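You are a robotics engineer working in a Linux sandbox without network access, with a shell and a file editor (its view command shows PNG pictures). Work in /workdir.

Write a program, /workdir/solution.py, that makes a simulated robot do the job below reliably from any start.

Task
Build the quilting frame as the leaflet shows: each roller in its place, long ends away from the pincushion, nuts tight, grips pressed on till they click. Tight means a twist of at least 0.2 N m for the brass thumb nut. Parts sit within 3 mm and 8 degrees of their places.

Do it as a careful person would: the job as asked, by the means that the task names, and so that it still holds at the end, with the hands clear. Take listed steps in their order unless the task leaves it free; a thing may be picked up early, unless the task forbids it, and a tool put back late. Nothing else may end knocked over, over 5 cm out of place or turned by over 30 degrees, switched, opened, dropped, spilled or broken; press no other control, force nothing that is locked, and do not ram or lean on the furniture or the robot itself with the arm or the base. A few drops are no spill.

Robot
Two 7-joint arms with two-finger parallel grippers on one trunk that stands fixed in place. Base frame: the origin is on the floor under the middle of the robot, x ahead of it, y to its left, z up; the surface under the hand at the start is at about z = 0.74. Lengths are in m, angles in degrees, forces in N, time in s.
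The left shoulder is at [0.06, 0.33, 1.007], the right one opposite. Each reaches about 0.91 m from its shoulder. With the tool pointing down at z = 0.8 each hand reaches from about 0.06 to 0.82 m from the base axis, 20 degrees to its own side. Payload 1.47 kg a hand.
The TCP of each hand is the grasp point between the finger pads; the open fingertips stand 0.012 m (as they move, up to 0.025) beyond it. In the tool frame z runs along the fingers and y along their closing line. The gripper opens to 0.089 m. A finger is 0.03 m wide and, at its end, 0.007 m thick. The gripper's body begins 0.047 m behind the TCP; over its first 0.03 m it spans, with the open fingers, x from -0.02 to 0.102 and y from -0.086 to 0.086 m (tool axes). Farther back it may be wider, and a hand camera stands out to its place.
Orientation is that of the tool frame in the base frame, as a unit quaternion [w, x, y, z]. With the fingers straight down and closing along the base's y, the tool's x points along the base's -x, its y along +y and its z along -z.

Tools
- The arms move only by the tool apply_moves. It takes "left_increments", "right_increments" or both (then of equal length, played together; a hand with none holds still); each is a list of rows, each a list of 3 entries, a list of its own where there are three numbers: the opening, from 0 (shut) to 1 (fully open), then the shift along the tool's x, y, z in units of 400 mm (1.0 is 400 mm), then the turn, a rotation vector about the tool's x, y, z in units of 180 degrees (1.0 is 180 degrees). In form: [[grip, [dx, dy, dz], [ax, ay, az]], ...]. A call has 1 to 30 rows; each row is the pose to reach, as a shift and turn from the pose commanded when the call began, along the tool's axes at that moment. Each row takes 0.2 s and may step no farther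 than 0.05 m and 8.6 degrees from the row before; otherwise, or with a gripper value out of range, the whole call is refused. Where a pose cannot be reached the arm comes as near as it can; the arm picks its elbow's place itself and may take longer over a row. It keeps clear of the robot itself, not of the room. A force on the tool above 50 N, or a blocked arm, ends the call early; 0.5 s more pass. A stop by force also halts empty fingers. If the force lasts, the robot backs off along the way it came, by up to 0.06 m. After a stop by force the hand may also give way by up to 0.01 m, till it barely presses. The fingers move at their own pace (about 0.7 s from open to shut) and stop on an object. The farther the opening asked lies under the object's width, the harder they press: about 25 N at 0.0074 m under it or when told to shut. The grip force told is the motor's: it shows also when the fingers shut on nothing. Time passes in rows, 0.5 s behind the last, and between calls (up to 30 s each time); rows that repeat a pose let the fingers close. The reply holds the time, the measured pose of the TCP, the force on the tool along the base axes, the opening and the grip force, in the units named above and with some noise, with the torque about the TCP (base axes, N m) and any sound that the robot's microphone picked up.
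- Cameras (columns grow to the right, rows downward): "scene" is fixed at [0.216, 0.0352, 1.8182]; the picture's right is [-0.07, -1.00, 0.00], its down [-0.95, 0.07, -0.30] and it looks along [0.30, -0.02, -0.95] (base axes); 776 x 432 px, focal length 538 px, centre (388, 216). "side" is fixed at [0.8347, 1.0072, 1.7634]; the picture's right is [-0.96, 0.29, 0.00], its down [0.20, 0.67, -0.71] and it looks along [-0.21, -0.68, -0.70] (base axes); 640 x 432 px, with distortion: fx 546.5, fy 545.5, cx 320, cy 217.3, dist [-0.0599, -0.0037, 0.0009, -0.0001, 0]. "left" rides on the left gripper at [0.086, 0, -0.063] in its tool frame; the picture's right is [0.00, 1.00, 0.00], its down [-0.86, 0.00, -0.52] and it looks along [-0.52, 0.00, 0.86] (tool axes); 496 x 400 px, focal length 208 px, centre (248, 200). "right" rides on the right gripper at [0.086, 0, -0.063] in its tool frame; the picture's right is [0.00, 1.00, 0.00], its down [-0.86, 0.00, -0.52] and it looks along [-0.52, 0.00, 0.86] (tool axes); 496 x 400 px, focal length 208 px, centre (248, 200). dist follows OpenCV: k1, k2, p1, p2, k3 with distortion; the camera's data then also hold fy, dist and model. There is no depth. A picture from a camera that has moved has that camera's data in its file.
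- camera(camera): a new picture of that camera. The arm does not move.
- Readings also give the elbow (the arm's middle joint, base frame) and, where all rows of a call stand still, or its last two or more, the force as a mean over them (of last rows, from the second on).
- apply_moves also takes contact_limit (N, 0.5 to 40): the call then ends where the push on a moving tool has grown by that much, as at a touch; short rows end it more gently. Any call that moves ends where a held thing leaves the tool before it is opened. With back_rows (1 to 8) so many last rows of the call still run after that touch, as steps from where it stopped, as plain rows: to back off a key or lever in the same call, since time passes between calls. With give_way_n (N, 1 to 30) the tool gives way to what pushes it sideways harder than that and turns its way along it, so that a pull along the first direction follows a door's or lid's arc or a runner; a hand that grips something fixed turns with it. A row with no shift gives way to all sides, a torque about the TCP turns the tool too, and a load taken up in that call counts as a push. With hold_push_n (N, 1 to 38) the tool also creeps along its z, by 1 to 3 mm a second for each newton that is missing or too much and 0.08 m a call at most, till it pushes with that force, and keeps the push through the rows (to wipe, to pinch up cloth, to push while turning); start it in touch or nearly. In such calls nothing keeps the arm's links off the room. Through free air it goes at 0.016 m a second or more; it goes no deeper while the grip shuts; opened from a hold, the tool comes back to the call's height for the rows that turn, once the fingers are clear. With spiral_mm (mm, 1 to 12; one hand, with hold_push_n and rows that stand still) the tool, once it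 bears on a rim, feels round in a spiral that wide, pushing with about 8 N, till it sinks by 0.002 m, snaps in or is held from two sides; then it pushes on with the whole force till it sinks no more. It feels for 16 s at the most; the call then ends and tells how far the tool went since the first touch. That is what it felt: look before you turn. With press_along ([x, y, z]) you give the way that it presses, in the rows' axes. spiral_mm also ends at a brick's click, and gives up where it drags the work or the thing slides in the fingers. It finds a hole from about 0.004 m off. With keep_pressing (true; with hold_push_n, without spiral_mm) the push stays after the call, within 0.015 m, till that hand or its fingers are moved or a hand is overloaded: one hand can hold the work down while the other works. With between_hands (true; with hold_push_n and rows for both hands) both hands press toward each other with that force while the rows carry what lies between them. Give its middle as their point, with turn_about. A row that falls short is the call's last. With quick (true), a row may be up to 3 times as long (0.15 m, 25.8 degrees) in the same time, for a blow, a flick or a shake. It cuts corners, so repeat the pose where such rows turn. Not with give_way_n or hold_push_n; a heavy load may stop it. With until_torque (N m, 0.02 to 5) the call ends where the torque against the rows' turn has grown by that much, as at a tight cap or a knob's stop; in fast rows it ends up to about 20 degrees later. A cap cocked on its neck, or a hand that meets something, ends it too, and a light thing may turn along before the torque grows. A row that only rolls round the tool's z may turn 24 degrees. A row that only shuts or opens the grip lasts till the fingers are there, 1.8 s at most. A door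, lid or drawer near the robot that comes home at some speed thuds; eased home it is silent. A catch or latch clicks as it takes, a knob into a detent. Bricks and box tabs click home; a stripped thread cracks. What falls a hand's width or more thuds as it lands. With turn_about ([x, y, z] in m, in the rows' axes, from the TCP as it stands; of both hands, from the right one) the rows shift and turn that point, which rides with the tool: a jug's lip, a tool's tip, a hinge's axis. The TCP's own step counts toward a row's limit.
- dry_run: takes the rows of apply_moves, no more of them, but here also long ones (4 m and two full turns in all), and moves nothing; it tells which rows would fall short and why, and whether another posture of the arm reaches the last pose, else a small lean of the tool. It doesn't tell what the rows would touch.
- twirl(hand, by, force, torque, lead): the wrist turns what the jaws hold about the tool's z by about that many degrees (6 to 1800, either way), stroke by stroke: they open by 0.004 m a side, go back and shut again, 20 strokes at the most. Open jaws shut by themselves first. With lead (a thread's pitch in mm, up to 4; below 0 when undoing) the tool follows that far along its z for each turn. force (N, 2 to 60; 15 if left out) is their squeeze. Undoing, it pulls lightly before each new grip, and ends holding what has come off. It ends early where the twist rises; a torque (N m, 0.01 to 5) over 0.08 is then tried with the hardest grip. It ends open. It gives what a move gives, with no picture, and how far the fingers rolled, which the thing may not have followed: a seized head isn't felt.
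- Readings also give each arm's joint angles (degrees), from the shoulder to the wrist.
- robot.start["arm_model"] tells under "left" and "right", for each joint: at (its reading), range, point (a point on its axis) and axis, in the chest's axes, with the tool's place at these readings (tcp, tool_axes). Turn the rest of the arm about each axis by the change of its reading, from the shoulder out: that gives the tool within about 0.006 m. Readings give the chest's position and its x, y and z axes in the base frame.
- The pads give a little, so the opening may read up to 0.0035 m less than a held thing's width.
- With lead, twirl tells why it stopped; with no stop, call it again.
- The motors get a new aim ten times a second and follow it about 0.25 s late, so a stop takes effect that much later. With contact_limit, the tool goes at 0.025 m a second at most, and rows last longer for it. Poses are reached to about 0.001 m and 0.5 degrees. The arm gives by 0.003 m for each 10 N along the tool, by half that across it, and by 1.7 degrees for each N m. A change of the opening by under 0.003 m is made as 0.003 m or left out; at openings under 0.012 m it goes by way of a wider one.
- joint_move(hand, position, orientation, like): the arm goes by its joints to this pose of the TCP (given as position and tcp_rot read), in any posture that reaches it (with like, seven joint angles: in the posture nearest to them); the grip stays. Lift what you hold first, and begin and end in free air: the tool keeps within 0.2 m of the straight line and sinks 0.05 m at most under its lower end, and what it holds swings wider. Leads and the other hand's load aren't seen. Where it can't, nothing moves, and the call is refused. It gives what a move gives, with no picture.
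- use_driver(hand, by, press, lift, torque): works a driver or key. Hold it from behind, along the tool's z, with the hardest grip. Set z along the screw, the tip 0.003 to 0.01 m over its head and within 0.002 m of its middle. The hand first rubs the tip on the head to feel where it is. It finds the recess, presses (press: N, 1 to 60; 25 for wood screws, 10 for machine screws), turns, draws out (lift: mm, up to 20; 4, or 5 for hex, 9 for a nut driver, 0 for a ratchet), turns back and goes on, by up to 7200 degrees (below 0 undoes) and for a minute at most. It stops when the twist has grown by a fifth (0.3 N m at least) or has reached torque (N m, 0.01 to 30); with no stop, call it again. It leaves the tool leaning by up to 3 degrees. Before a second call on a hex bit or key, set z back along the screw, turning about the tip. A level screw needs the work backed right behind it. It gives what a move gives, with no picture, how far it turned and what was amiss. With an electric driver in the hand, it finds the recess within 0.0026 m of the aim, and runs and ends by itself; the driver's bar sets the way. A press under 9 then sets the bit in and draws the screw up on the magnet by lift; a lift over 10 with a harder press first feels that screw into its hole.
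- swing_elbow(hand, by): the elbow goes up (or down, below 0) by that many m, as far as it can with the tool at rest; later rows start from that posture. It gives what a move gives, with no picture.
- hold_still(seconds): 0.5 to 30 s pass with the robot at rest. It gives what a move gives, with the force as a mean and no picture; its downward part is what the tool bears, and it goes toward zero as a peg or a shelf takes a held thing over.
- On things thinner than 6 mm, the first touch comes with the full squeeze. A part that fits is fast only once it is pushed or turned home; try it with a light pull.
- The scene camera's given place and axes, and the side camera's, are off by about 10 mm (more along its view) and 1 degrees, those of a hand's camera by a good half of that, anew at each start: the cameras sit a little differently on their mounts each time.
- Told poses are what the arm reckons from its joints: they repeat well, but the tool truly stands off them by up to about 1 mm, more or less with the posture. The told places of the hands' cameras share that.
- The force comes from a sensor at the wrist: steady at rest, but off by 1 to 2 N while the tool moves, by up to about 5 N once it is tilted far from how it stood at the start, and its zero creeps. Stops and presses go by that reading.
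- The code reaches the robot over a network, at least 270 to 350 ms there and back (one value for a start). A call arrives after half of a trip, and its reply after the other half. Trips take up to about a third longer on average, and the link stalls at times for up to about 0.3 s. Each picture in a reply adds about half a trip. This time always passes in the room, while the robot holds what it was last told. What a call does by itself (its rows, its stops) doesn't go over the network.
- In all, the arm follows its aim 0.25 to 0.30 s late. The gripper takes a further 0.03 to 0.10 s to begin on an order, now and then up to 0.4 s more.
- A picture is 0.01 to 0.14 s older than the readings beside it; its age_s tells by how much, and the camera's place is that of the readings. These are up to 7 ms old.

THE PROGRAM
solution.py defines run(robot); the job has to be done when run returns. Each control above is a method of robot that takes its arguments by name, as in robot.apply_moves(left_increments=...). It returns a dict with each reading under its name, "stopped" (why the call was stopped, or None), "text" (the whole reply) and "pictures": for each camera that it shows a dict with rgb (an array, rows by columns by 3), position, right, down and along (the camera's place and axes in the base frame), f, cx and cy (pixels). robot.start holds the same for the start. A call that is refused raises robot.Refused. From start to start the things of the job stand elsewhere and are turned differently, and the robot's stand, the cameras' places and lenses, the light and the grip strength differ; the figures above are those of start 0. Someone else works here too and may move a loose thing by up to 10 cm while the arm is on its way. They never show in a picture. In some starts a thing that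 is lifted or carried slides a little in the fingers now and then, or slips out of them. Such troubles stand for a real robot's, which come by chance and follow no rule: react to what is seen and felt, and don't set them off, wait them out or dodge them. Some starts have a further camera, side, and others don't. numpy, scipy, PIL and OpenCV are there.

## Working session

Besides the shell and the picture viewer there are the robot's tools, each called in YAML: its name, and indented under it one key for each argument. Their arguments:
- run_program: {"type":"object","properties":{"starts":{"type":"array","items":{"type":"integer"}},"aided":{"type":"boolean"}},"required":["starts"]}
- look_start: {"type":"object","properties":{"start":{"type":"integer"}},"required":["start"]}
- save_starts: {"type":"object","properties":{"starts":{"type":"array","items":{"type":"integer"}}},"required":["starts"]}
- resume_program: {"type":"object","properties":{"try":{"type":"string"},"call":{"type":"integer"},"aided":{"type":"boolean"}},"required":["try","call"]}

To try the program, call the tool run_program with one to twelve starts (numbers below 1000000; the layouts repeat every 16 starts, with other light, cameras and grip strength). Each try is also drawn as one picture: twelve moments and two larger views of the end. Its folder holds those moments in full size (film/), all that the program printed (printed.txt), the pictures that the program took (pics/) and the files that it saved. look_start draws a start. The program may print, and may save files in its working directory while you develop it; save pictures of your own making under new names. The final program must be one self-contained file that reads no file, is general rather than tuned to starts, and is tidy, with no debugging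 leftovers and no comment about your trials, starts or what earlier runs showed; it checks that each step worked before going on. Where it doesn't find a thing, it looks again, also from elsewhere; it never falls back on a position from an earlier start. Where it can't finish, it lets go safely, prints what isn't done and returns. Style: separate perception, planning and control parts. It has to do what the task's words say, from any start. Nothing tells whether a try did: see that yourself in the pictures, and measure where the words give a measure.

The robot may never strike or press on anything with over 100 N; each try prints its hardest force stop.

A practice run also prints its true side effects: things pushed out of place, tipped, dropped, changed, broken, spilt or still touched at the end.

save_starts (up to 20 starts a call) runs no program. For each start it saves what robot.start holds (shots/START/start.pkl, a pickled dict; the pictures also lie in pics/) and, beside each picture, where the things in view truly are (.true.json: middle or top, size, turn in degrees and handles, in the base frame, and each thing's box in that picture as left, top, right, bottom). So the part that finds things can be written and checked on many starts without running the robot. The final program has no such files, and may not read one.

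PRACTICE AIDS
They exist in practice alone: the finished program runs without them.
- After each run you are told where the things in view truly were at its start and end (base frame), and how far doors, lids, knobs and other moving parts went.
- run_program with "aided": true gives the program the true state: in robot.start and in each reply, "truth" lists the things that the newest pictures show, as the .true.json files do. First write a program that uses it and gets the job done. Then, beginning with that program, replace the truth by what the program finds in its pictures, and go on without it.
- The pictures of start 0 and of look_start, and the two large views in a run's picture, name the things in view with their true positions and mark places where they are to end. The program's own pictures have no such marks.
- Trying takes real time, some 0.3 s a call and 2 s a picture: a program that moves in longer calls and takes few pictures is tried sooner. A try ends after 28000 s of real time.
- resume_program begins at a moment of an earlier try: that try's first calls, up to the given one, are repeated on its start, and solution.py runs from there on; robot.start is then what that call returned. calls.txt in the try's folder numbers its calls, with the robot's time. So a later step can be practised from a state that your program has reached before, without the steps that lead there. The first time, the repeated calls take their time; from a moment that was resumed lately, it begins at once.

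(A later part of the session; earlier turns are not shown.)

run_program:
  starts: [104,159,177,113,107,157,134,128,137,158,132,147]
  aided: true

```text
start 104: the program ran to its end; ended at 1730 s after 833 calls; force stops 0; side effects: none; picture: runs/026_start104/film.png
truly, at the start (base frame, m): quilting frame base middle [0.557, 0.038, 0.807], turned -90.0 degrees; round leg middle [0.311, 0.247, 0.75], turned 95.0 degrees; round leg middle [0.417, 0.123, 0.766], turned -90.0 degrees; round leg middle [0.404, 0.048, 0.766], turned 106.0 degrees; round leg middle [0.42, -0.212, 0.766], turned 26.0 degrees; notched cheek middle [0.547, -0.197, 0.763], turned -90.0 degrees; top bar middle [0.616, -0.307, 0.752], turned 91.0 degrees; notched cheek middle [0.547, -0.25, 0.763], turned -90.0 degrees; top bar middle [0.547, -0.356, 0.752], turned -90.0 degrees; cloth roller middle [0.517, 0.329, 0.767], turned 90.0 degrees; cloth roller middle [0.517, 0.269, 0.767], turned 90.0 degrees; cloth roller middle [0.517, 0.389, 0.767], turned 90.0 degrees; pincushion middle [0.482, -0.302, 0.765], turned 24.0 degrees; brass thumb nut middle [0.351, 0.1, 0.753], turned 153.0 degrees; brass thumb nut middle [0.318, 0.16, 0.747], turned 110.0 degrees; brass thumb nut middle [0.428, 0.184, 0.753], turned 174.0 degrees
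truly, at the end (base frame, m): quilting frame base middle [0.56, 0.049, 0.807], turned -89.0 degrees; round leg middle [0.481, 0.128, 0.786], turned 134.0 degrees; round leg middle [0.637, 0.13, 0.786], turned 7.0 degrees; round leg middle [0.484, -0.092, 0.786], turned 27.0 degrees; round leg middle [0.639, -0.09, 0.786], turned 93.0 degrees; notched cheek middle [0.559, 0.129, 0.823], turned -89.0 degrees; top bar middle [0.559, 0.129, 0.846], turned -90.0 degrees; notched cheek middle [0.561, -0.091, 0.823], turned -89.0 degrees; top bar middle [0.562, -0.091, 0.846], turned -89.0 degrees; cloth roller middle [0.515, 0.011, 0.833], turned 0.0 degrees; cloth roller middle [0.561, 0.012, 0.833], turned 0.0 degrees; cloth roller middle [0.606, 0.012, 0.833], turned 1.0 degrees; pincushion middle [0.559, 0.18, 0.785], turned -8.0 degrees; brass thumb nut middle [0.483, -0.092, 0.859], turned -10.0 degrees; brass thumb nut middle [0.637, 0.13, 0.859], turned 147.0 degrees; brass thumb nut middle [0.481, 0.128, 0.859], turned 124.0 degrees
The frame is built.

start 159: the program ran to its end; ended at 442 s after 207 calls; force stops 0; side effects: none; picture: runs/026_start159/film.png
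truly, at the start (base frame, m): quilting frame base middle [0.607, 0.138, 0.807], turned -90.0 degrees; round leg middle [0.385, 0.331, 0.766], turned -16.0 degrees; round leg middle [0.467, 0.223, 0.766], turned -90.0 degrees; round leg middle [0.467, 0.163, 0.766], turned -90.0 degrees; round leg middle [0.461, -0.212, 0.766], turned -41.0 degrees; notched cheek middle [0.597, -0.097, 0.763], turned -90.0 degrees; top bar middle [0.597, -0.203, 0.752], turned -90.0 degrees; notched cheek middle [0.597, -0.15, 0.763], turned -90.0 degrees; top bar middle [0.547, -0.297, 0.751], turned 113.0 degrees; cloth roller middle [0.567, 0.429, 0.767], turned 90.0 degrees; cloth roller middle [0.567, 0.369, 0.767], turned 90.0 degrees; cloth roller middle [0.567, 0.489, 0.767], turned 90.0 degrees; pincushion middle [0.474, -0.008, 0.765], turned -1.0 degrees; brass thumb nut middle [0.412, 0.283, 0.753], turned 90.0 degrees; brass thumb nut middle [0.39, 0.382, 0.753], turned 70.0 degrees; brass thumb nut middle [0.401, 0.238, 0.753], turned -48.0 degrees
truly, at the end (base frame, m): quilting frame base middle [0.607, 0.138, 0.807], turned -90.0 degrees; round leg middle [0.685, 0.219, 0.786], turned -55.0 degrees; round leg middle [0.529, 0.218, 0.786], turned 171.0 degrees; round leg middle [0.685, -0.001, 0.786], turned -118.0 degrees; round leg middle [0.529, -0.002, 0.786], turned 17.0 degrees; notched cheek middle [0.607, 0.219, 0.823], turned -90.0 degrees; top bar middle [0.597, -0.203, 0.752], turned -90.0 degrees; notched cheek middle [0.596, -0.175, 0.756], turned 151.0 degrees; top bar middle [0.547, -0.297, 0.751], turned 113.0 degrees; cloth roller middle [0.567, 0.429, 0.767], turned 90.0 degrees; cloth roller middle [0.567, 0.369, 0.767], turned 90.0 degrees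; cloth roller middle [0.567, 0.489, 0.767], turned 90.0 degrees; pincushion middle [0.474, -0.008, 0.765], turned -1.0 degrees; brass thumb nut middle [0.412, 0.283, 0.753], turned 90.0 degrees; brass thumb nut middle [0.39, 0.382, 0.753], turned 70.0 degrees; brass thumb nut middle [0.401, 0.238, 0.753], turned -48.0 degrees
Setback: a leg is not where it was.
Setback: the cheek slipped out of the right hand.
Setback: no cheek can be taken.
Setback: no cheek can be taken.
Setback: no cheek can be taken.
Setback: no cheek can be taken.
Not done: a cheek is not on, a blue roller is not on, a white roller is not on, a green roller is not on, a bar is not on, a bar is not on, a nut is not on, a nut is not on, a nut is not on, a nut is not on, a grip is not on, a grip is not on, a grip is not on, a pincushion is not on, a nut is not tight, a nut is not tight, a nut is not tight, a nut is not tight.

start 177: the program ran to its end; ended at 1529 s after 773 calls; force stops 0; side effects: none; picture: runs/026_start177/film.png
truly, at the start (base frame, m): quilting frame base middle [0.557, 0.088, 0.807], turned -90.0 degrees; round leg middle [0.316, 0.132, 0.76], turned -156.0 degrees; round leg middle [0.428, 0.182, 0.766], turned 125.0 degrees; round leg middle [0.37, 0.053, 0.766], turned -86.0 degrees; round leg middle [0.417, 0.053, 0.766], turned -90.0 degrees; notched cheek middle [0.547, -0.147, 0.763], turned -90.0 degrees; top bar middle [0.547, -0.253, 0.752], turned -90.0 degrees; notched cheek middle [0.547, -0.2, 0.763], turned -90.0 degrees; top bar middle [0.558, -0.357, 0.75], turned -104.0 degrees; cloth roller middle [0.517, 0.379, 0.767], turned 90.0 degrees; cloth roller middle [0.517, 0.319, 0.767], turned 90.0 degrees; cloth roller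 middle [0.517, 0.439, 0.767], turned 90.0 degrees; pincushion middle [0.42, -0.079, 0.765], turned -85.0 degrees; brass thumb nut middle [0.314, 0.227, 0.747], turned -130.0 degrees; brass thumb nut middle [0.395, 0.234, 0.753], turned -145.0 degrees; brass thumb nut middle [0.324, 0.054, 0.748], turned -69.0 degrees
truly, at the end (base frame, m): quilting frame base middle [0.56, 0.1, 0.807], turned -89.0 degrees; round leg middle [0.637, 0.181, 0.786], turned -175.0 degrees; round leg middle [0.481, 0.178, 0.786], turned 162.0 degrees; round leg middle [0.486, -0.042, 0.786], turned -68.0 degrees; round leg middle [0.641, -0.039, 0.786], turned -81.0 degrees; notched cheek middle [0.558, 0.18, 0.823], turned -89.0 degrees; top bar middle [0.559, 0.18, 0.846], turned -89.0 degrees; notched cheek middle [0.564, -0.04, 0.823], turned -89.0 degrees; top bar middle [0.564, -0.04, 0.846], turned 91.0 degrees; cloth roller middle [0.515, 0.061, 0.833], turned 1.0 degrees; cloth roller middle [0.561, 0.062, 0.833], turned 2.0 degrees; cloth roller middle [0.607, 0.064, 0.833], turned 2.0 degrees; pincushion middle [0.558, 0.23, 0.785], turned 142.0 degrees; brass thumb nut middle [0.48, 0.178, 0.859], turned 92.0 degrees; brass thumb nut middle [0.636, 0.181, 0.859], turned 90.0 degrees; brass thumb nut middle [0.642, -0.039, 0.859], turned -152.0 degrees
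The frame is built.

start 113: the program ran to its end; ended at 1671 s after 792 calls; force stops 0; side effects: none; picture: runs/026_start113/film.png
truly, at the start (base frame, m): quilting frame base middle [0.557, 0.088, 0.807], turned -90.0 degrees; round leg middle [0.316, 0.132, 0.76], turned -156.0 degrees; round leg middle [0.428, 0.182, 0.766], turned 125.0 degrees; round leg middle [0.37, 0.053, 0.766], turned -86.0 degrees; round leg middle [0.417, 0.053, 0.766], turned -90.0 degrees; notched cheek middle [0.547, -0.147, 0.763], turned -90.0 degrees; top bar middle [0.547, -0.253, 0.752], turned -90.0 degrees; notched cheek middle [0.547, -0.2, 0.763], turned -90.0 degrees; top bar middle [0.558, -0.358, 0.75], turned -104.0 degrees; cloth roller middle [0.517, 0.379, 0.767], turned 90.0 degrees; cloth roller middle [0.517, 0.319, 0.767], turned 90.0 degrees; cloth roller middle [0.517, 0.439, 0.767], turned 90.0 degrees; pincushion middle [0.42, -0.079, 0.765], turned -85.0 degrees; brass thumb nut middle [0.314, 0.227, 0.747], turned -130.0 degrees; brass thumb nut middle [0.395, 0.234, 0.753], turned -145.0 degrees; brass thumb nut middle [0.324, 0.054, 0.748], turned -69.0 degrees
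truly, at the end (base frame, m): quilting frame base middle [0.559, 0.096, 0.807], turned -89.0 degrees; round leg middle [0.479, 0.175, 0.786], turned -169.0 degrees; round leg middle [0.635, 0.177, 0.786], turned 24.0 degrees; round leg middle [0.482, -0.045, 0.786], turned -140.0 degrees; round leg middle [0.638, -0.043, 0.786], turned -52.0 degrees; notched cheek middle [0.558, 0.175, 0.823], turned -89.0 degrees; top bar middle [0.557, 0.176, 0.846], turned -89.0 degrees; notched cheek middle [0.56, -0.044, 0.823], turned -89.0 degrees; top bar middle [0.561, -0.044, 0.846], turned -90.0 degrees; cloth roller middle [0.513, 0.058, 0.833], turned 0.0 degrees; cloth roller middle [0.559, 0.058, 0.833], turned 0.0 degrees; cloth roller middle [0.604, 0.059, 0.833], turned 1.0 degrees; pincushion middle [0.557, 0.227, 0.785], turned 141.0 degrees; brass thumb nut middle [0.636, 0.177, 0.859], turned 87.0 degrees; brass thumb nut middle [0.48, 0.175, 0.859], turned -171.0 degrees; brass thumb nut middle [0.638, -0.043, 0.859], turned -33.0 degrees
The frame is built.

start 107: the program ran to its end; ended at 1500 s after 760 calls; force stops 0; side effects: none; picture: runs/026_start107/film.png
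truly, at the start (base frame, m): quilting frame base middle [0.557, 0.038, 0.807], turned -90.0 degrees; round leg middle [0.338, 0.226, 0.766], turned -45.0 degrees; round leg middle [0.312, 0.101, 0.76], turned -129.0 degrees; round leg middle [0.417, 0.063, 0.766], turned -90.0 degrees; round leg middle [0.407, -0.089, 0.766], turned 108.0 degrees; notched cheek middle [0.574, -0.181, 0.763], turned 99.0 degrees; top bar middle [0.547, -0.303, 0.752], turned -90.0 degrees; notched cheek middle [0.547, -0.25, 0.763], turned -90.0 degrees; top bar middle [0.547, -0.356, 0.752], turned -90.0 degrees; cloth roller middle [0.517, 0.329, 0.767], turned 90.0 degrees; cloth roller middle [0.517, 0.269, 0.767], turned 90.0 degrees; cloth roller middle [0.517, 0.389, 0.767], turned 90.0 degrees; pincushion middle [0.411, -0.239, 0.765], turned -115.0 degrees; brass thumb nut middle [0.379, 0.102, 0.753], turned -77.0 degrees; brass thumb nut middle [0.412, 0.188, 0.753], turned -68.0 degrees; brass thumb nut middle [0.313, -0.152, 0.747], turned 179.0 degrees
truly, at the end (base frame, m): quilting frame base middle [0.557, 0.047, 0.807], turned -89.0 degrees; round leg middle [0.478, 0.125, 0.786], turned -104.0 degrees; round leg middle [0.634, 0.128, 0.786], turned -137.0 degrees; round leg middle [0.638, -0.091, 0.786], turned -118.0 degrees; round leg middle [0.483, -0.094, 0.786], turned 100.0 degrees; notched cheek middle [0.555, 0.127, 0.823], turned 91.0 degrees; top bar middle [0.555, 0.127, 0.846], turned -89.0 degrees; notched cheek middle [0.56, -0.092, 0.823], turned -89.0 degrees; top bar middle [0.56, -0.092, 0.846], turned -89.0 degrees; cloth roller middle [0.511, 0.009, 0.833], turned 1.0 degrees; cloth roller middle [0.558, 0.011, 0.833], turned 2.0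 degrees; cloth roller middle [0.603, 0.011, 0.833], turned 1.0 degrees; pincushion middle [0.554, 0.178, 0.785], turned -83.0 degrees; brass thumb nut middle [0.634, 0.129, 0.859], turned -162.0 degrees; brass thumb nut middle [0.478, 0.126, 0.859], turned -115.0 degrees; brass thumb nut middle [0.638, -0.091, 0.859], turned 48.0 degrees
Setback: the grip slipped out of the right hand.
The frame is built.

start 157: the program ran to its end; ended at 1787 s after 856 calls; force stops 0; side effects: none; picture: runs/026_start157/film.png
truly, at the start (base frame, m): quilting frame base middle [0.668, 0.074, 0.807], turned -88.0 degrees; round leg middle [0.435, 0.183, 0.766], turned -51.0 degrees; round leg middle [0.457, -0.14, 0.766], turned 66.0 degrees; round leg middle [0.639, -0.157, 0.766], turned -36.0 degrees; round leg middle [0.464, 0.038, 0.766], turned 1.0 degrees; notched cheek middle [0.647, -0.197, 0.763], turned -90.0 degrees; top bar middle [0.647, -0.303, 0.752], turned -90.0 degrees; notched cheek middle [0.647, -0.25, 0.763], turned -90.0 degrees; top bar middle [0.673, -0.44, 0.746], turned -107.0 degrees; cloth roller middle [0.617, 0.329, 0.767], turned 90.0 degrees; cloth roller middle [0.617, 0.269, 0.767], turned 90.0 degrees; cloth roller middle [0.617, 0.389, 0.767], turned 90.0 degrees; pincushion middle [0.501, -0.259, 0.765], turned 164.0 degrees; brass thumb nut middle [0.426, 0.255, 0.751], turned 58.0 degrees; brass thumb nut middle [0.423, 0.134, 0.748], turned 81.0 degrees; brass thumb nut middle [0.423, 0.034, 0.748], turned 1.0 degrees
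truly, at the end (base frame, m): quilting frame base middle [0.67, 0.083, 0.807], turned -87.0 degrees; round leg middle [0.744, 0.166, 0.786], turned 126.0 degrees; round leg middle [0.755, -0.053, 0.786], turned -100.0 degrees; round leg middle [0.6, -0.061, 0.786], turned -108.0 degrees; round leg middle [0.589, 0.159, 0.786], turned 29.0 degrees; notched cheek middle [0.666, 0.162, 0.823], turned -87.0 degrees; top bar middle [0.666, 0.163, 0.846], turned -87.0 degrees; notched cheek middle [0.677, -0.057, 0.823], turned -87.0 degrees; top bar middle [0.676, -0.057, 0.846], turned -87.0 degrees; cloth roller middle [0.625, 0.043, 0.833], turned 3.0 degrees; cloth roller middle [0.672, 0.046, 0.833], turned 3.0 degrees; cloth roller middle [0.718, 0.048, 0.833], turned 3.0 degrees; pincushion middle [0.664, 0.212, 0.785], turned 136.0 degrees; brass thumb nut middle [0.588, 0.159, 0.859], turned 152.0 degrees; brass thumb nut middle [0.744, 0.166, 0.859], turned -167.0 degrees; brass thumb nut middle [0.599, -0.061, 0.859], turned 9.0 degrees
Setback: the grip slipped out of the right hand.
The frame is built.

start 134: the program ran to its end; ended at 1629 s after 791 calls; force stops 0; side effects: none; picture: runs/026_start134/film.png
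truly, at the start (base frame, m): quilting frame base middle [0.557, 0.138, 0.807], turned -90.0 degrees; round leg middle [0.417, 0.283, 0.766], turned -90.0 degrees; round leg middle [0.419, 0.24, 0.766], turned -154.0 degrees; round leg middle [0.404, 0.144, 0.766], turned -47.0 degrees; round leg middle [0.411, 0.094, 0.766], turned 0.0 degrees; notched cheek middle [0.575, -0.097, 0.763], turned 99.0 degrees; top bar middle [0.547, -0.203, 0.752], turned -90.0 degrees; notched cheek middle [0.547, -0.15, 0.763], turned -90.0 degrees; top bar middle [0.472, -0.296, 0.752], turned -131.0 degrees; cloth roller middle [0.517, 0.429, 0.767], turned 90.0 degrees; cloth roller middle [0.517, 0.369, 0.767], turned 90.0 degrees; cloth roller middle [0.517, 0.489, 0.767], turned 90.0 degrees; pincushion middle [0.407, -0.033, 0.765], turned -15.0 degrees; brass thumb nut middle [0.341, 0.327, 0.753], turned -46.0 degrees; brass thumb nut middle [0.362, 0.193, 0.753], turned 147.0 degrees; brass thumb nut middle [0.34, 0.398, 0.753], turned 56.0 degrees
truly, at the end (base frame, m): quilting frame base middle [0.562, 0.15, 0.807], turned -88.0 degrees; round leg middle [0.482, 0.228, 0.786], turned 125.0 degrees; round leg middle [0.639, 0.232, 0.786], turned -154.0 degrees; round leg middle [0.489, 0.008, 0.786], turned -57.0 degrees; round leg middle [0.644, 0.012, 0.786], turned 8.0 degrees; notched cheek middle [0.561, 0.23, 0.823], turned 91.0 degrees; top bar middle [0.56, 0.23, 0.846], turned -89.0 degrees; notched cheek middle [0.567, 0.01, 0.823], turned -89.0 degrees; top bar middle [0.567, 0.01, 0.846], turned 91.0 degrees; cloth roller middle [0.518, 0.111, 0.833], turned 1.0 degrees; cloth roller middle [0.563, 0.112, 0.833], turned 1.0 degrees; cloth roller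 middle [0.61, 0.113, 0.833], turned 2.0 degrees; pincushion middle [0.559, 0.28, 0.785], turned 91.0 degrees; brass thumb nut middle [0.482, 0.228, 0.859], turned -89.0 degrees; brass thumb nut middle [0.488, 0.008, 0.859], turned 169.0 degrees; brass thumb nut middle [0.638, 0.232, 0.859], turned -52.0 degrees
Setback: a leg is not where it was.
The frame is built.

start 128: the program ran to its end; ended at 1572 s after 775 calls; force stops 0; side effects: none; picture: runs/026_start128/film.png
truly, at the start (base frame, m): quilting frame base middle [0.606, 0.162, 0.807], turned -86.0 degrees; round leg middle [0.389, 0.389, 0.766], turned 14.0 degrees; round leg middle [0.391, 0.171, 0.766], turned -88.0 degrees; round leg middle [0.439, -0.094, 0.766], turned 164.0 degrees; round leg middle [0.473, 0.035, 0.766], turned -101.0 degrees; notched cheek middle [0.597, -0.097, 0.763], turned -90.0 degrees; top bar middle [0.597, -0.203, 0.752], turned -90.0 degrees; notched cheek middle [0.597, -0.15, 0.763], turned -90.0 degrees; top bar middle [0.575, -0.264, 0.752], turned -82.0 degrees; cloth roller middle [0.567, 0.429, 0.767], turned 90.0 degrees; cloth roller middle [0.567, 0.369, 0.767], turned 90.0 degrees; cloth roller middle [0.567, 0.489, 0.767], turned 90.0 degrees; pincushion middle [0.426, -0.231, 0.765], turned 162.0 degrees; brass thumb nut middle [0.413, 0.241, 0.753], turned -61.0 degrees; brass thumb nut middle [0.367, 0.212, 0.747], turned -13.0 degrees; brass thumb nut middle [0.365, -0.079, 0.747], turned -87.0 degrees
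truly, at the end (base frame, m): quilting frame base middle [0.609, 0.173, 0.807], turned -84.0 degrees; round leg middle [0.523, 0.244, 0.786], turned 19.0 degrees; round leg middle [0.679, 0.261, 0.786], turned 27.0 degrees; round leg middle [0.548, 0.026, 0.786], turned 179.0 degrees; round leg middle [0.702, 0.043, 0.786], turned -12.0 degrees; notched cheek middle [0.601, 0.252, 0.823], turned -84.0 degrees; top bar middle [0.6, 0.252, 0.846], turned -83.0 degrees; notched cheek middle [0.626, 0.034, 0.823], turned -84.0 degrees; top bar middle [0.625, 0.033, 0.846], turned -84.0 degrees; cloth roller middle [0.568, 0.13, 0.833], turned 7.0 degrees; cloth roller middle [0.614, 0.136, 0.833], turned 7.0 degrees; cloth roller middle [0.66, 0.141, 0.833], turned 7.0 degrees; pincushion middle [0.595, 0.303, 0.785], turned -133.0 degrees; brass thumb nut middle [0.678, 0.261, 0.859], turned 177.0 degrees; brass thumb nut middle [0.523, 0.244, 0.859], turned -105.0 degrees; brass thumb nut middle [0.547, 0.025, 0.859], turned -163.0 degrees
The frame is built.

start 137: the program ran to its end; ended at 1613 s after 782 calls; force stops 0; side effects: none; picture: runs/026_start137/film.png
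truly, at the start (base frame, m): quilting frame base middle [0.657, 0.088, 0.807], turned -90.0 degrees; round leg middle [0.443, 0.184, 0.766], turned 105.0 degrees; round leg middle [0.511, 0.143, 0.766], turned -70.0 degrees; round leg middle [0.576, -0.187, 0.766], turned 39.0 degrees; round leg middle [0.515, 0.038, 0.766], turned -102.0 degrees; notched cheek middle [0.647, -0.147, 0.763], turned -90.0 degrees; top bar middle [0.647, -0.253, 0.752], turned -90.0 degrees; notched cheek middle [0.509, -0.186, 0.763], turned 175.0 degrees; top bar middle [0.604, -0.33, 0.752], turned 74.0 degrees; cloth roller middle [0.617, 0.379, 0.767], turned 90.0 degrees; cloth roller middle [0.617, 0.319, 0.767], turned 90.0 degrees; cloth roller middle [0.617, 0.439, 0.767], turned 90.0 degrees; pincushion middle [0.504, -0.012, 0.765], turned 17.0 degrees; brass thumb nut middle [0.423, 0.296, 0.748], turned 16.0 degrees; brass thumb nut middle [0.417, -0.06, 0.747], turned -1.0 degrees; brass thumb nut middle [0.462, 0.113, 0.753], turned 90.0 degrees
truly, at the end (base frame, m): quilting frame base middle [0.66, 0.101, 0.807], turned -90.0 degrees; round leg middle [0.582, 0.181, 0.786], turned 93.0 degrees; round leg middle [0.738, 0.182, 0.786], turned -6.0 degrees; round leg middle [0.583, -0.039, 0.786], turned -33.0 degrees; round leg middle [0.738, -0.038, 0.786], turned 153.0 degrees; notched cheek middle [0.659, 0.181, 0.823], turned -89.0 degrees; top bar middle [0.659, 0.182, 0.846], turned -90.0 degrees; notched cheek middle [0.66, -0.039, 0.823], turned 90.0 degrees; top bar middle [0.66, -0.039, 0.846], turned 90.0 degrees; cloth roller middle [0.614, 0.063, 0.833], turned 0.0 degrees; cloth roller middle [0.66, 0.063, 0.833], turned 0.0 degrees; cloth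 roller middle [0.705, 0.063, 0.833], turned 0.0 degrees; pincushion middle [0.659, 0.232, 0.785], turned -87.0 degrees; brass thumb nut middle [0.581, 0.181, 0.859], turned -115.0 degrees; brass thumb nut middle [0.583, -0.039, 0.859], turned 79.0 degrees; brass thumb nut middle [0.737, 0.182, 0.859], turned 95.0 degrees
Setback: the hand did not close on a leg.
Setback: the nut slipped out of the left hand.
The frame is built.

start 158: the program ran to its end; ended at 1629 s after 787 calls; force stops 0; side effects: none; picture: runs/026_start158/film.png
truly, at the start (base frame, m): quilting frame base middle [0.657, 0.138, 0.807], turned -90.0 degrees; round leg middle [0.413, 0.016, 0.76], turned -75.0 degrees; round leg middle [0.439, 0.339, 0.766], turned 86.0 degrees; round leg middle [0.512, -0.128, 0.766], turned -16.0 degrees; round leg middle [0.502, 0.147, 0.766], turned 125.0 degrees; notched cheek middle [0.647, -0.097, 0.763], turned -90.0 degrees; top bar middle [0.647, -0.203, 0.752], turned -90.0 degrees; notched cheek middle [0.647, -0.15, 0.763], turned -90.0 degrees; top bar middle [0.647, -0.256, 0.752], turned -90.0 degrees; cloth roller middle [0.617, 0.429, 0.767], turned 90.0 degrees; cloth roller middle [0.617, 0.369, 0.767], turned 90.0 degrees; cloth roller middle [0.617, 0.489, 0.767], turned 90.0 degrees; pincushion middle [0.517, 0.048, 0.765], turned 82.0 degrees; brass thumb nut middle [0.416, 0.228, 0.747], turned 93.0 degrees; brass thumb nut middle [0.532, 0.193, 0.753], turned 8.0 degrees; brass thumb nut middle [0.413, 0.274, 0.747], turned 158.0 degrees
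truly, at the end (base frame, m): quilting frame base middle [0.651, 0.151, 0.807], turned -92.0 degrees; round leg middle [0.724, 0.009, 0.786], turned 46.0 degrees; round leg middle [0.575, 0.234, 0.786], turned 87.0 degrees; round leg middle [0.568, 0.014, 0.786], turned -14.0 degrees; round leg middle [0.731, 0.229, 0.786], turned -129.0 degrees; notched cheek middle [0.653, 0.231, 0.823], turned -92.0 degrees; top bar middle [0.653, 0.231, 0.846], turned -92.0 degrees; notched cheek middle [0.647, 0.011, 0.823], turned -92.0 degrees; top bar middle [0.647, 0.011, 0.846], turned -92.0 degrees; cloth roller middle [0.604, 0.115, 0.833], turned -2.0 degrees; cloth roller middle [0.65, 0.113, 0.833], turned -2.0 degrees; cloth roller middle [0.695, 0.112, 0.833], turned -2.0 degrees; pincushion middle [0.655, 0.282, 0.785], turned -11.0 degrees; brass thumb nut middle [0.575, 0.234, 0.859], turned 35.0 degrees; brass thumb nut middle [0.725, 0.009, 0.859], turned 21.0 degrees; brass thumb nut middle [0.731, 0.229, 0.859], turned 160.0 degrees
Setback: a leg is not where it was.
Setback: the base is not where it was.
The frame is built.

start 132: the program ran to its end; ended at 906 s after 459 calls; force stops 0; side effects: none; picture: runs/026_start132/film.png
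truly, at the start (base frame, m): quilting frame base middle [0.707, 0.138, 0.807], turned -90.0 degrees; round leg middle [0.495, 0.233, 0.766], turned 70.0 degrees; round leg middle [0.567, 0.223, 0.766], turned -90.0 degrees; round leg middle [0.554, -0.047, 0.766], turned -103.0 degrees; round leg middle [0.563, 0.074, 0.766], turned -94.0 degrees; notched cheek middle [0.697, -0.097, 0.763], turned -90.0 degrees; top bar middle [0.697, -0.203, 0.752], turned -90.0 degrees; notched cheek middle [0.697, -0.15, 0.763], turned -90.0 degrees; top bar middle [0.626, -0.295, 0.752], turned -53.0 degrees; cloth roller middle [0.667, 0.429, 0.767], turned 90.0 degrees; cloth roller middle [0.667, 0.369, 0.767], turned 90.0 degrees; cloth roller middle [0.667, 0.489, 0.767], turned 90.0 degrees; pincushion middle [0.564, 0.003, 0.765], turned -90.0 degrees; brass thumb nut middle [0.473, 0.283, 0.748], turned 84.0 degrees; brass thumb nut middle [0.529, 0.285, 0.753], turned 172.0 degrees; brass thumb nut middle [0.472, 0.363, 0.75], turned 81.0 degrees
truly, at the end (base frame, m): quilting frame base middle [0.707, 0.138, 0.807], turned -90.0 degrees; round leg middle [0.786, 0.217, 0.786], turned -75.0 degrees; round leg middle [0.63, 0.217, 0.786], turned -115.0 degrees; round leg middle [0.785, -0.003, 0.786], turned -7.0 degrees; round leg middle [0.629, -0.002, 0.786], turned -144.0 degrees; notched cheek middle [0.707, 0.218, 0.823], turned -90.0 degrees; top bar middle [0.706, -0.003, 0.846], turned -90.0 degrees; notched cheek middle [0.706, -0.003, 0.823], turned -90.0 degrees; top bar middle [0.707, 0.217, 0.846], turned -90.0 degrees; cloth roller middle [0.66, 0.1, 0.833], turned 0.0 degrees; cloth roller middle [0.706, 0.099, 0.833], turned 0.0 degrees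; cloth roller middle [0.752, 0.1, 0.833], turned 0.0 degrees; pincushion middle [0.518, 0.268, 0.765], turned 75.0 degrees; brass thumb nut middle [0.594, 0.073, 0.753], turned 27.0 degrees; brass thumb nut middle [0.785, 0.218, 0.865], turned 156.0 degrees; brass thumb nut middle [0.629, 0.218, 0.865], turned -7.0 degrees
Setback: a leg is not where it was.
Setback: the nut slipped out of the left hand.
Setback: the nut slipped out of the left hand.
Setback: a nut lies otherwise than it seemed.
Setback: no nut can be taken.
Setback: no nut can be taken.
Setback: no nut can be taken.
Setback: no nut can be taken.
Not done: a nut is not on, a grip is not on, a grip is not on, a grip is not on, a pincushion is not on, a nut is not tight, a nut is not tight, a nut is not tight, a nut is not tight.

start 147: the program ran to its end; ended at 1709 s after 802 calls; force stops 0; side effects: none; picture: runs/026_start147/film.png
truly, at the start (base frame, m): quilting frame base middle [0.657, 0.088, 0.807], turned -90.0 degrees; round leg middle [0.517, 0.233, 0.766], turned -90.0 degrees; round leg middle [0.517, 0.173, 0.766], turned -90.0 degrees; round leg middle [0.517, 0.113, 0.766], turned -90.0 degrees; round leg middle [0.517, 0.053, 0.766], turned -90.0 degrees; notched cheek middle [0.647, -0.147, 0.763], turned -90.0 degrees; top bar middle [0.647, -0.253, 0.752], turned -90.0 degrees; notched cheek middle [0.523, -0.176, 0.763], turned -177.0 degrees; top bar middle [0.602, -0.351, 0.751], turned 116.0 degrees; cloth roller middle [0.617, 0.379, 0.767], turned 90.0 degrees; cloth roller middle [0.617, 0.319, 0.767], turned 90.0 degrees; cloth roller middle [0.617, 0.439, 0.767], turned 90.0 degrees; pincushion middle [0.518, -0.002, 0.765], turned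 -150.0 degrees; brass thumb nut middle [0.425, 0.355, 0.751], turned 153.0 degrees; brass thumb nut middle [0.418, 0.23, 0.747], turned -66.0 degrees; brass thumb nut middle [0.445, 0.014, 0.753], turned 54.0 degrees
truly, at the end (base frame, m): quilting frame base middle [0.66, 0.1, 0.807], turned -89.0 degrees; round leg middle [0.737, 0.181, 0.786], turned -112.0 degrees; round leg middle [0.581, 0.179, 0.786], turned -46.0 degrees; round leg middle [0.583, -0.04, 0.786], turned -152.0 degrees; round leg middle [0.74, -0.039, 0.786], turned -108.0 degrees; notched cheek middle [0.66, 0.18, 0.823], turned -89.0 degrees; top bar middle [0.66, 0.18, 0.846], turned -89.0 degrees; notched cheek middle [0.662, -0.04, 0.823], turned 90.0 degrees; top bar middle [0.661, -0.04, 0.846], turned 90.0 degrees; cloth roller middle [0.615, 0.062, 0.833], turned 0.0 degrees; cloth roller middle [0.661, 0.062, 0.833], turned 0.0 degrees; cloth roller middle [0.707, 0.063, 0.833], turned 0.0 degrees; pincushion middle [0.658, 0.231, 0.785], turned 121.0 degrees; brass thumb nut middle [0.581, 0.179, 0.859], turned 94.0 degrees; brass thumb nut middle [0.584, -0.041, 0.859], turned -65.0 degrees; brass thumb nut middle [0.74, -0.039, 0.859], turned -40.0 degrees
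The frame is built.
```

```bash
cd /workdir; ls; wc -l src/*; ls runs | tail -30
```

```text
__pycache__
bak
dev
pics
runs
shots
solution.py
src
start0
   257 src/1_geometry.py
   214 src/2_models.py
   206 src/3_perception.py
   450 src/4_detection.py
    94 src/5_kinematics.py
   527 src/6_planning.py
   177 src/7_arm.py
   606 src/8_job.py
  2531 total
020_start800001
020_start800003
020_start900002
020_start900039
020_start900057
020_start900092
021_start49
021_start50
021_start51
021_start52
021_start53
021_start54
021_start55
021_start56
021_start58
021_start59
021_start60
021_start61
026_start104
026_start107
026_start113
026_start128
026_start132
026_start134
026_start137
026_start147
026_start157
026_start158
026_start159
026_start177
```

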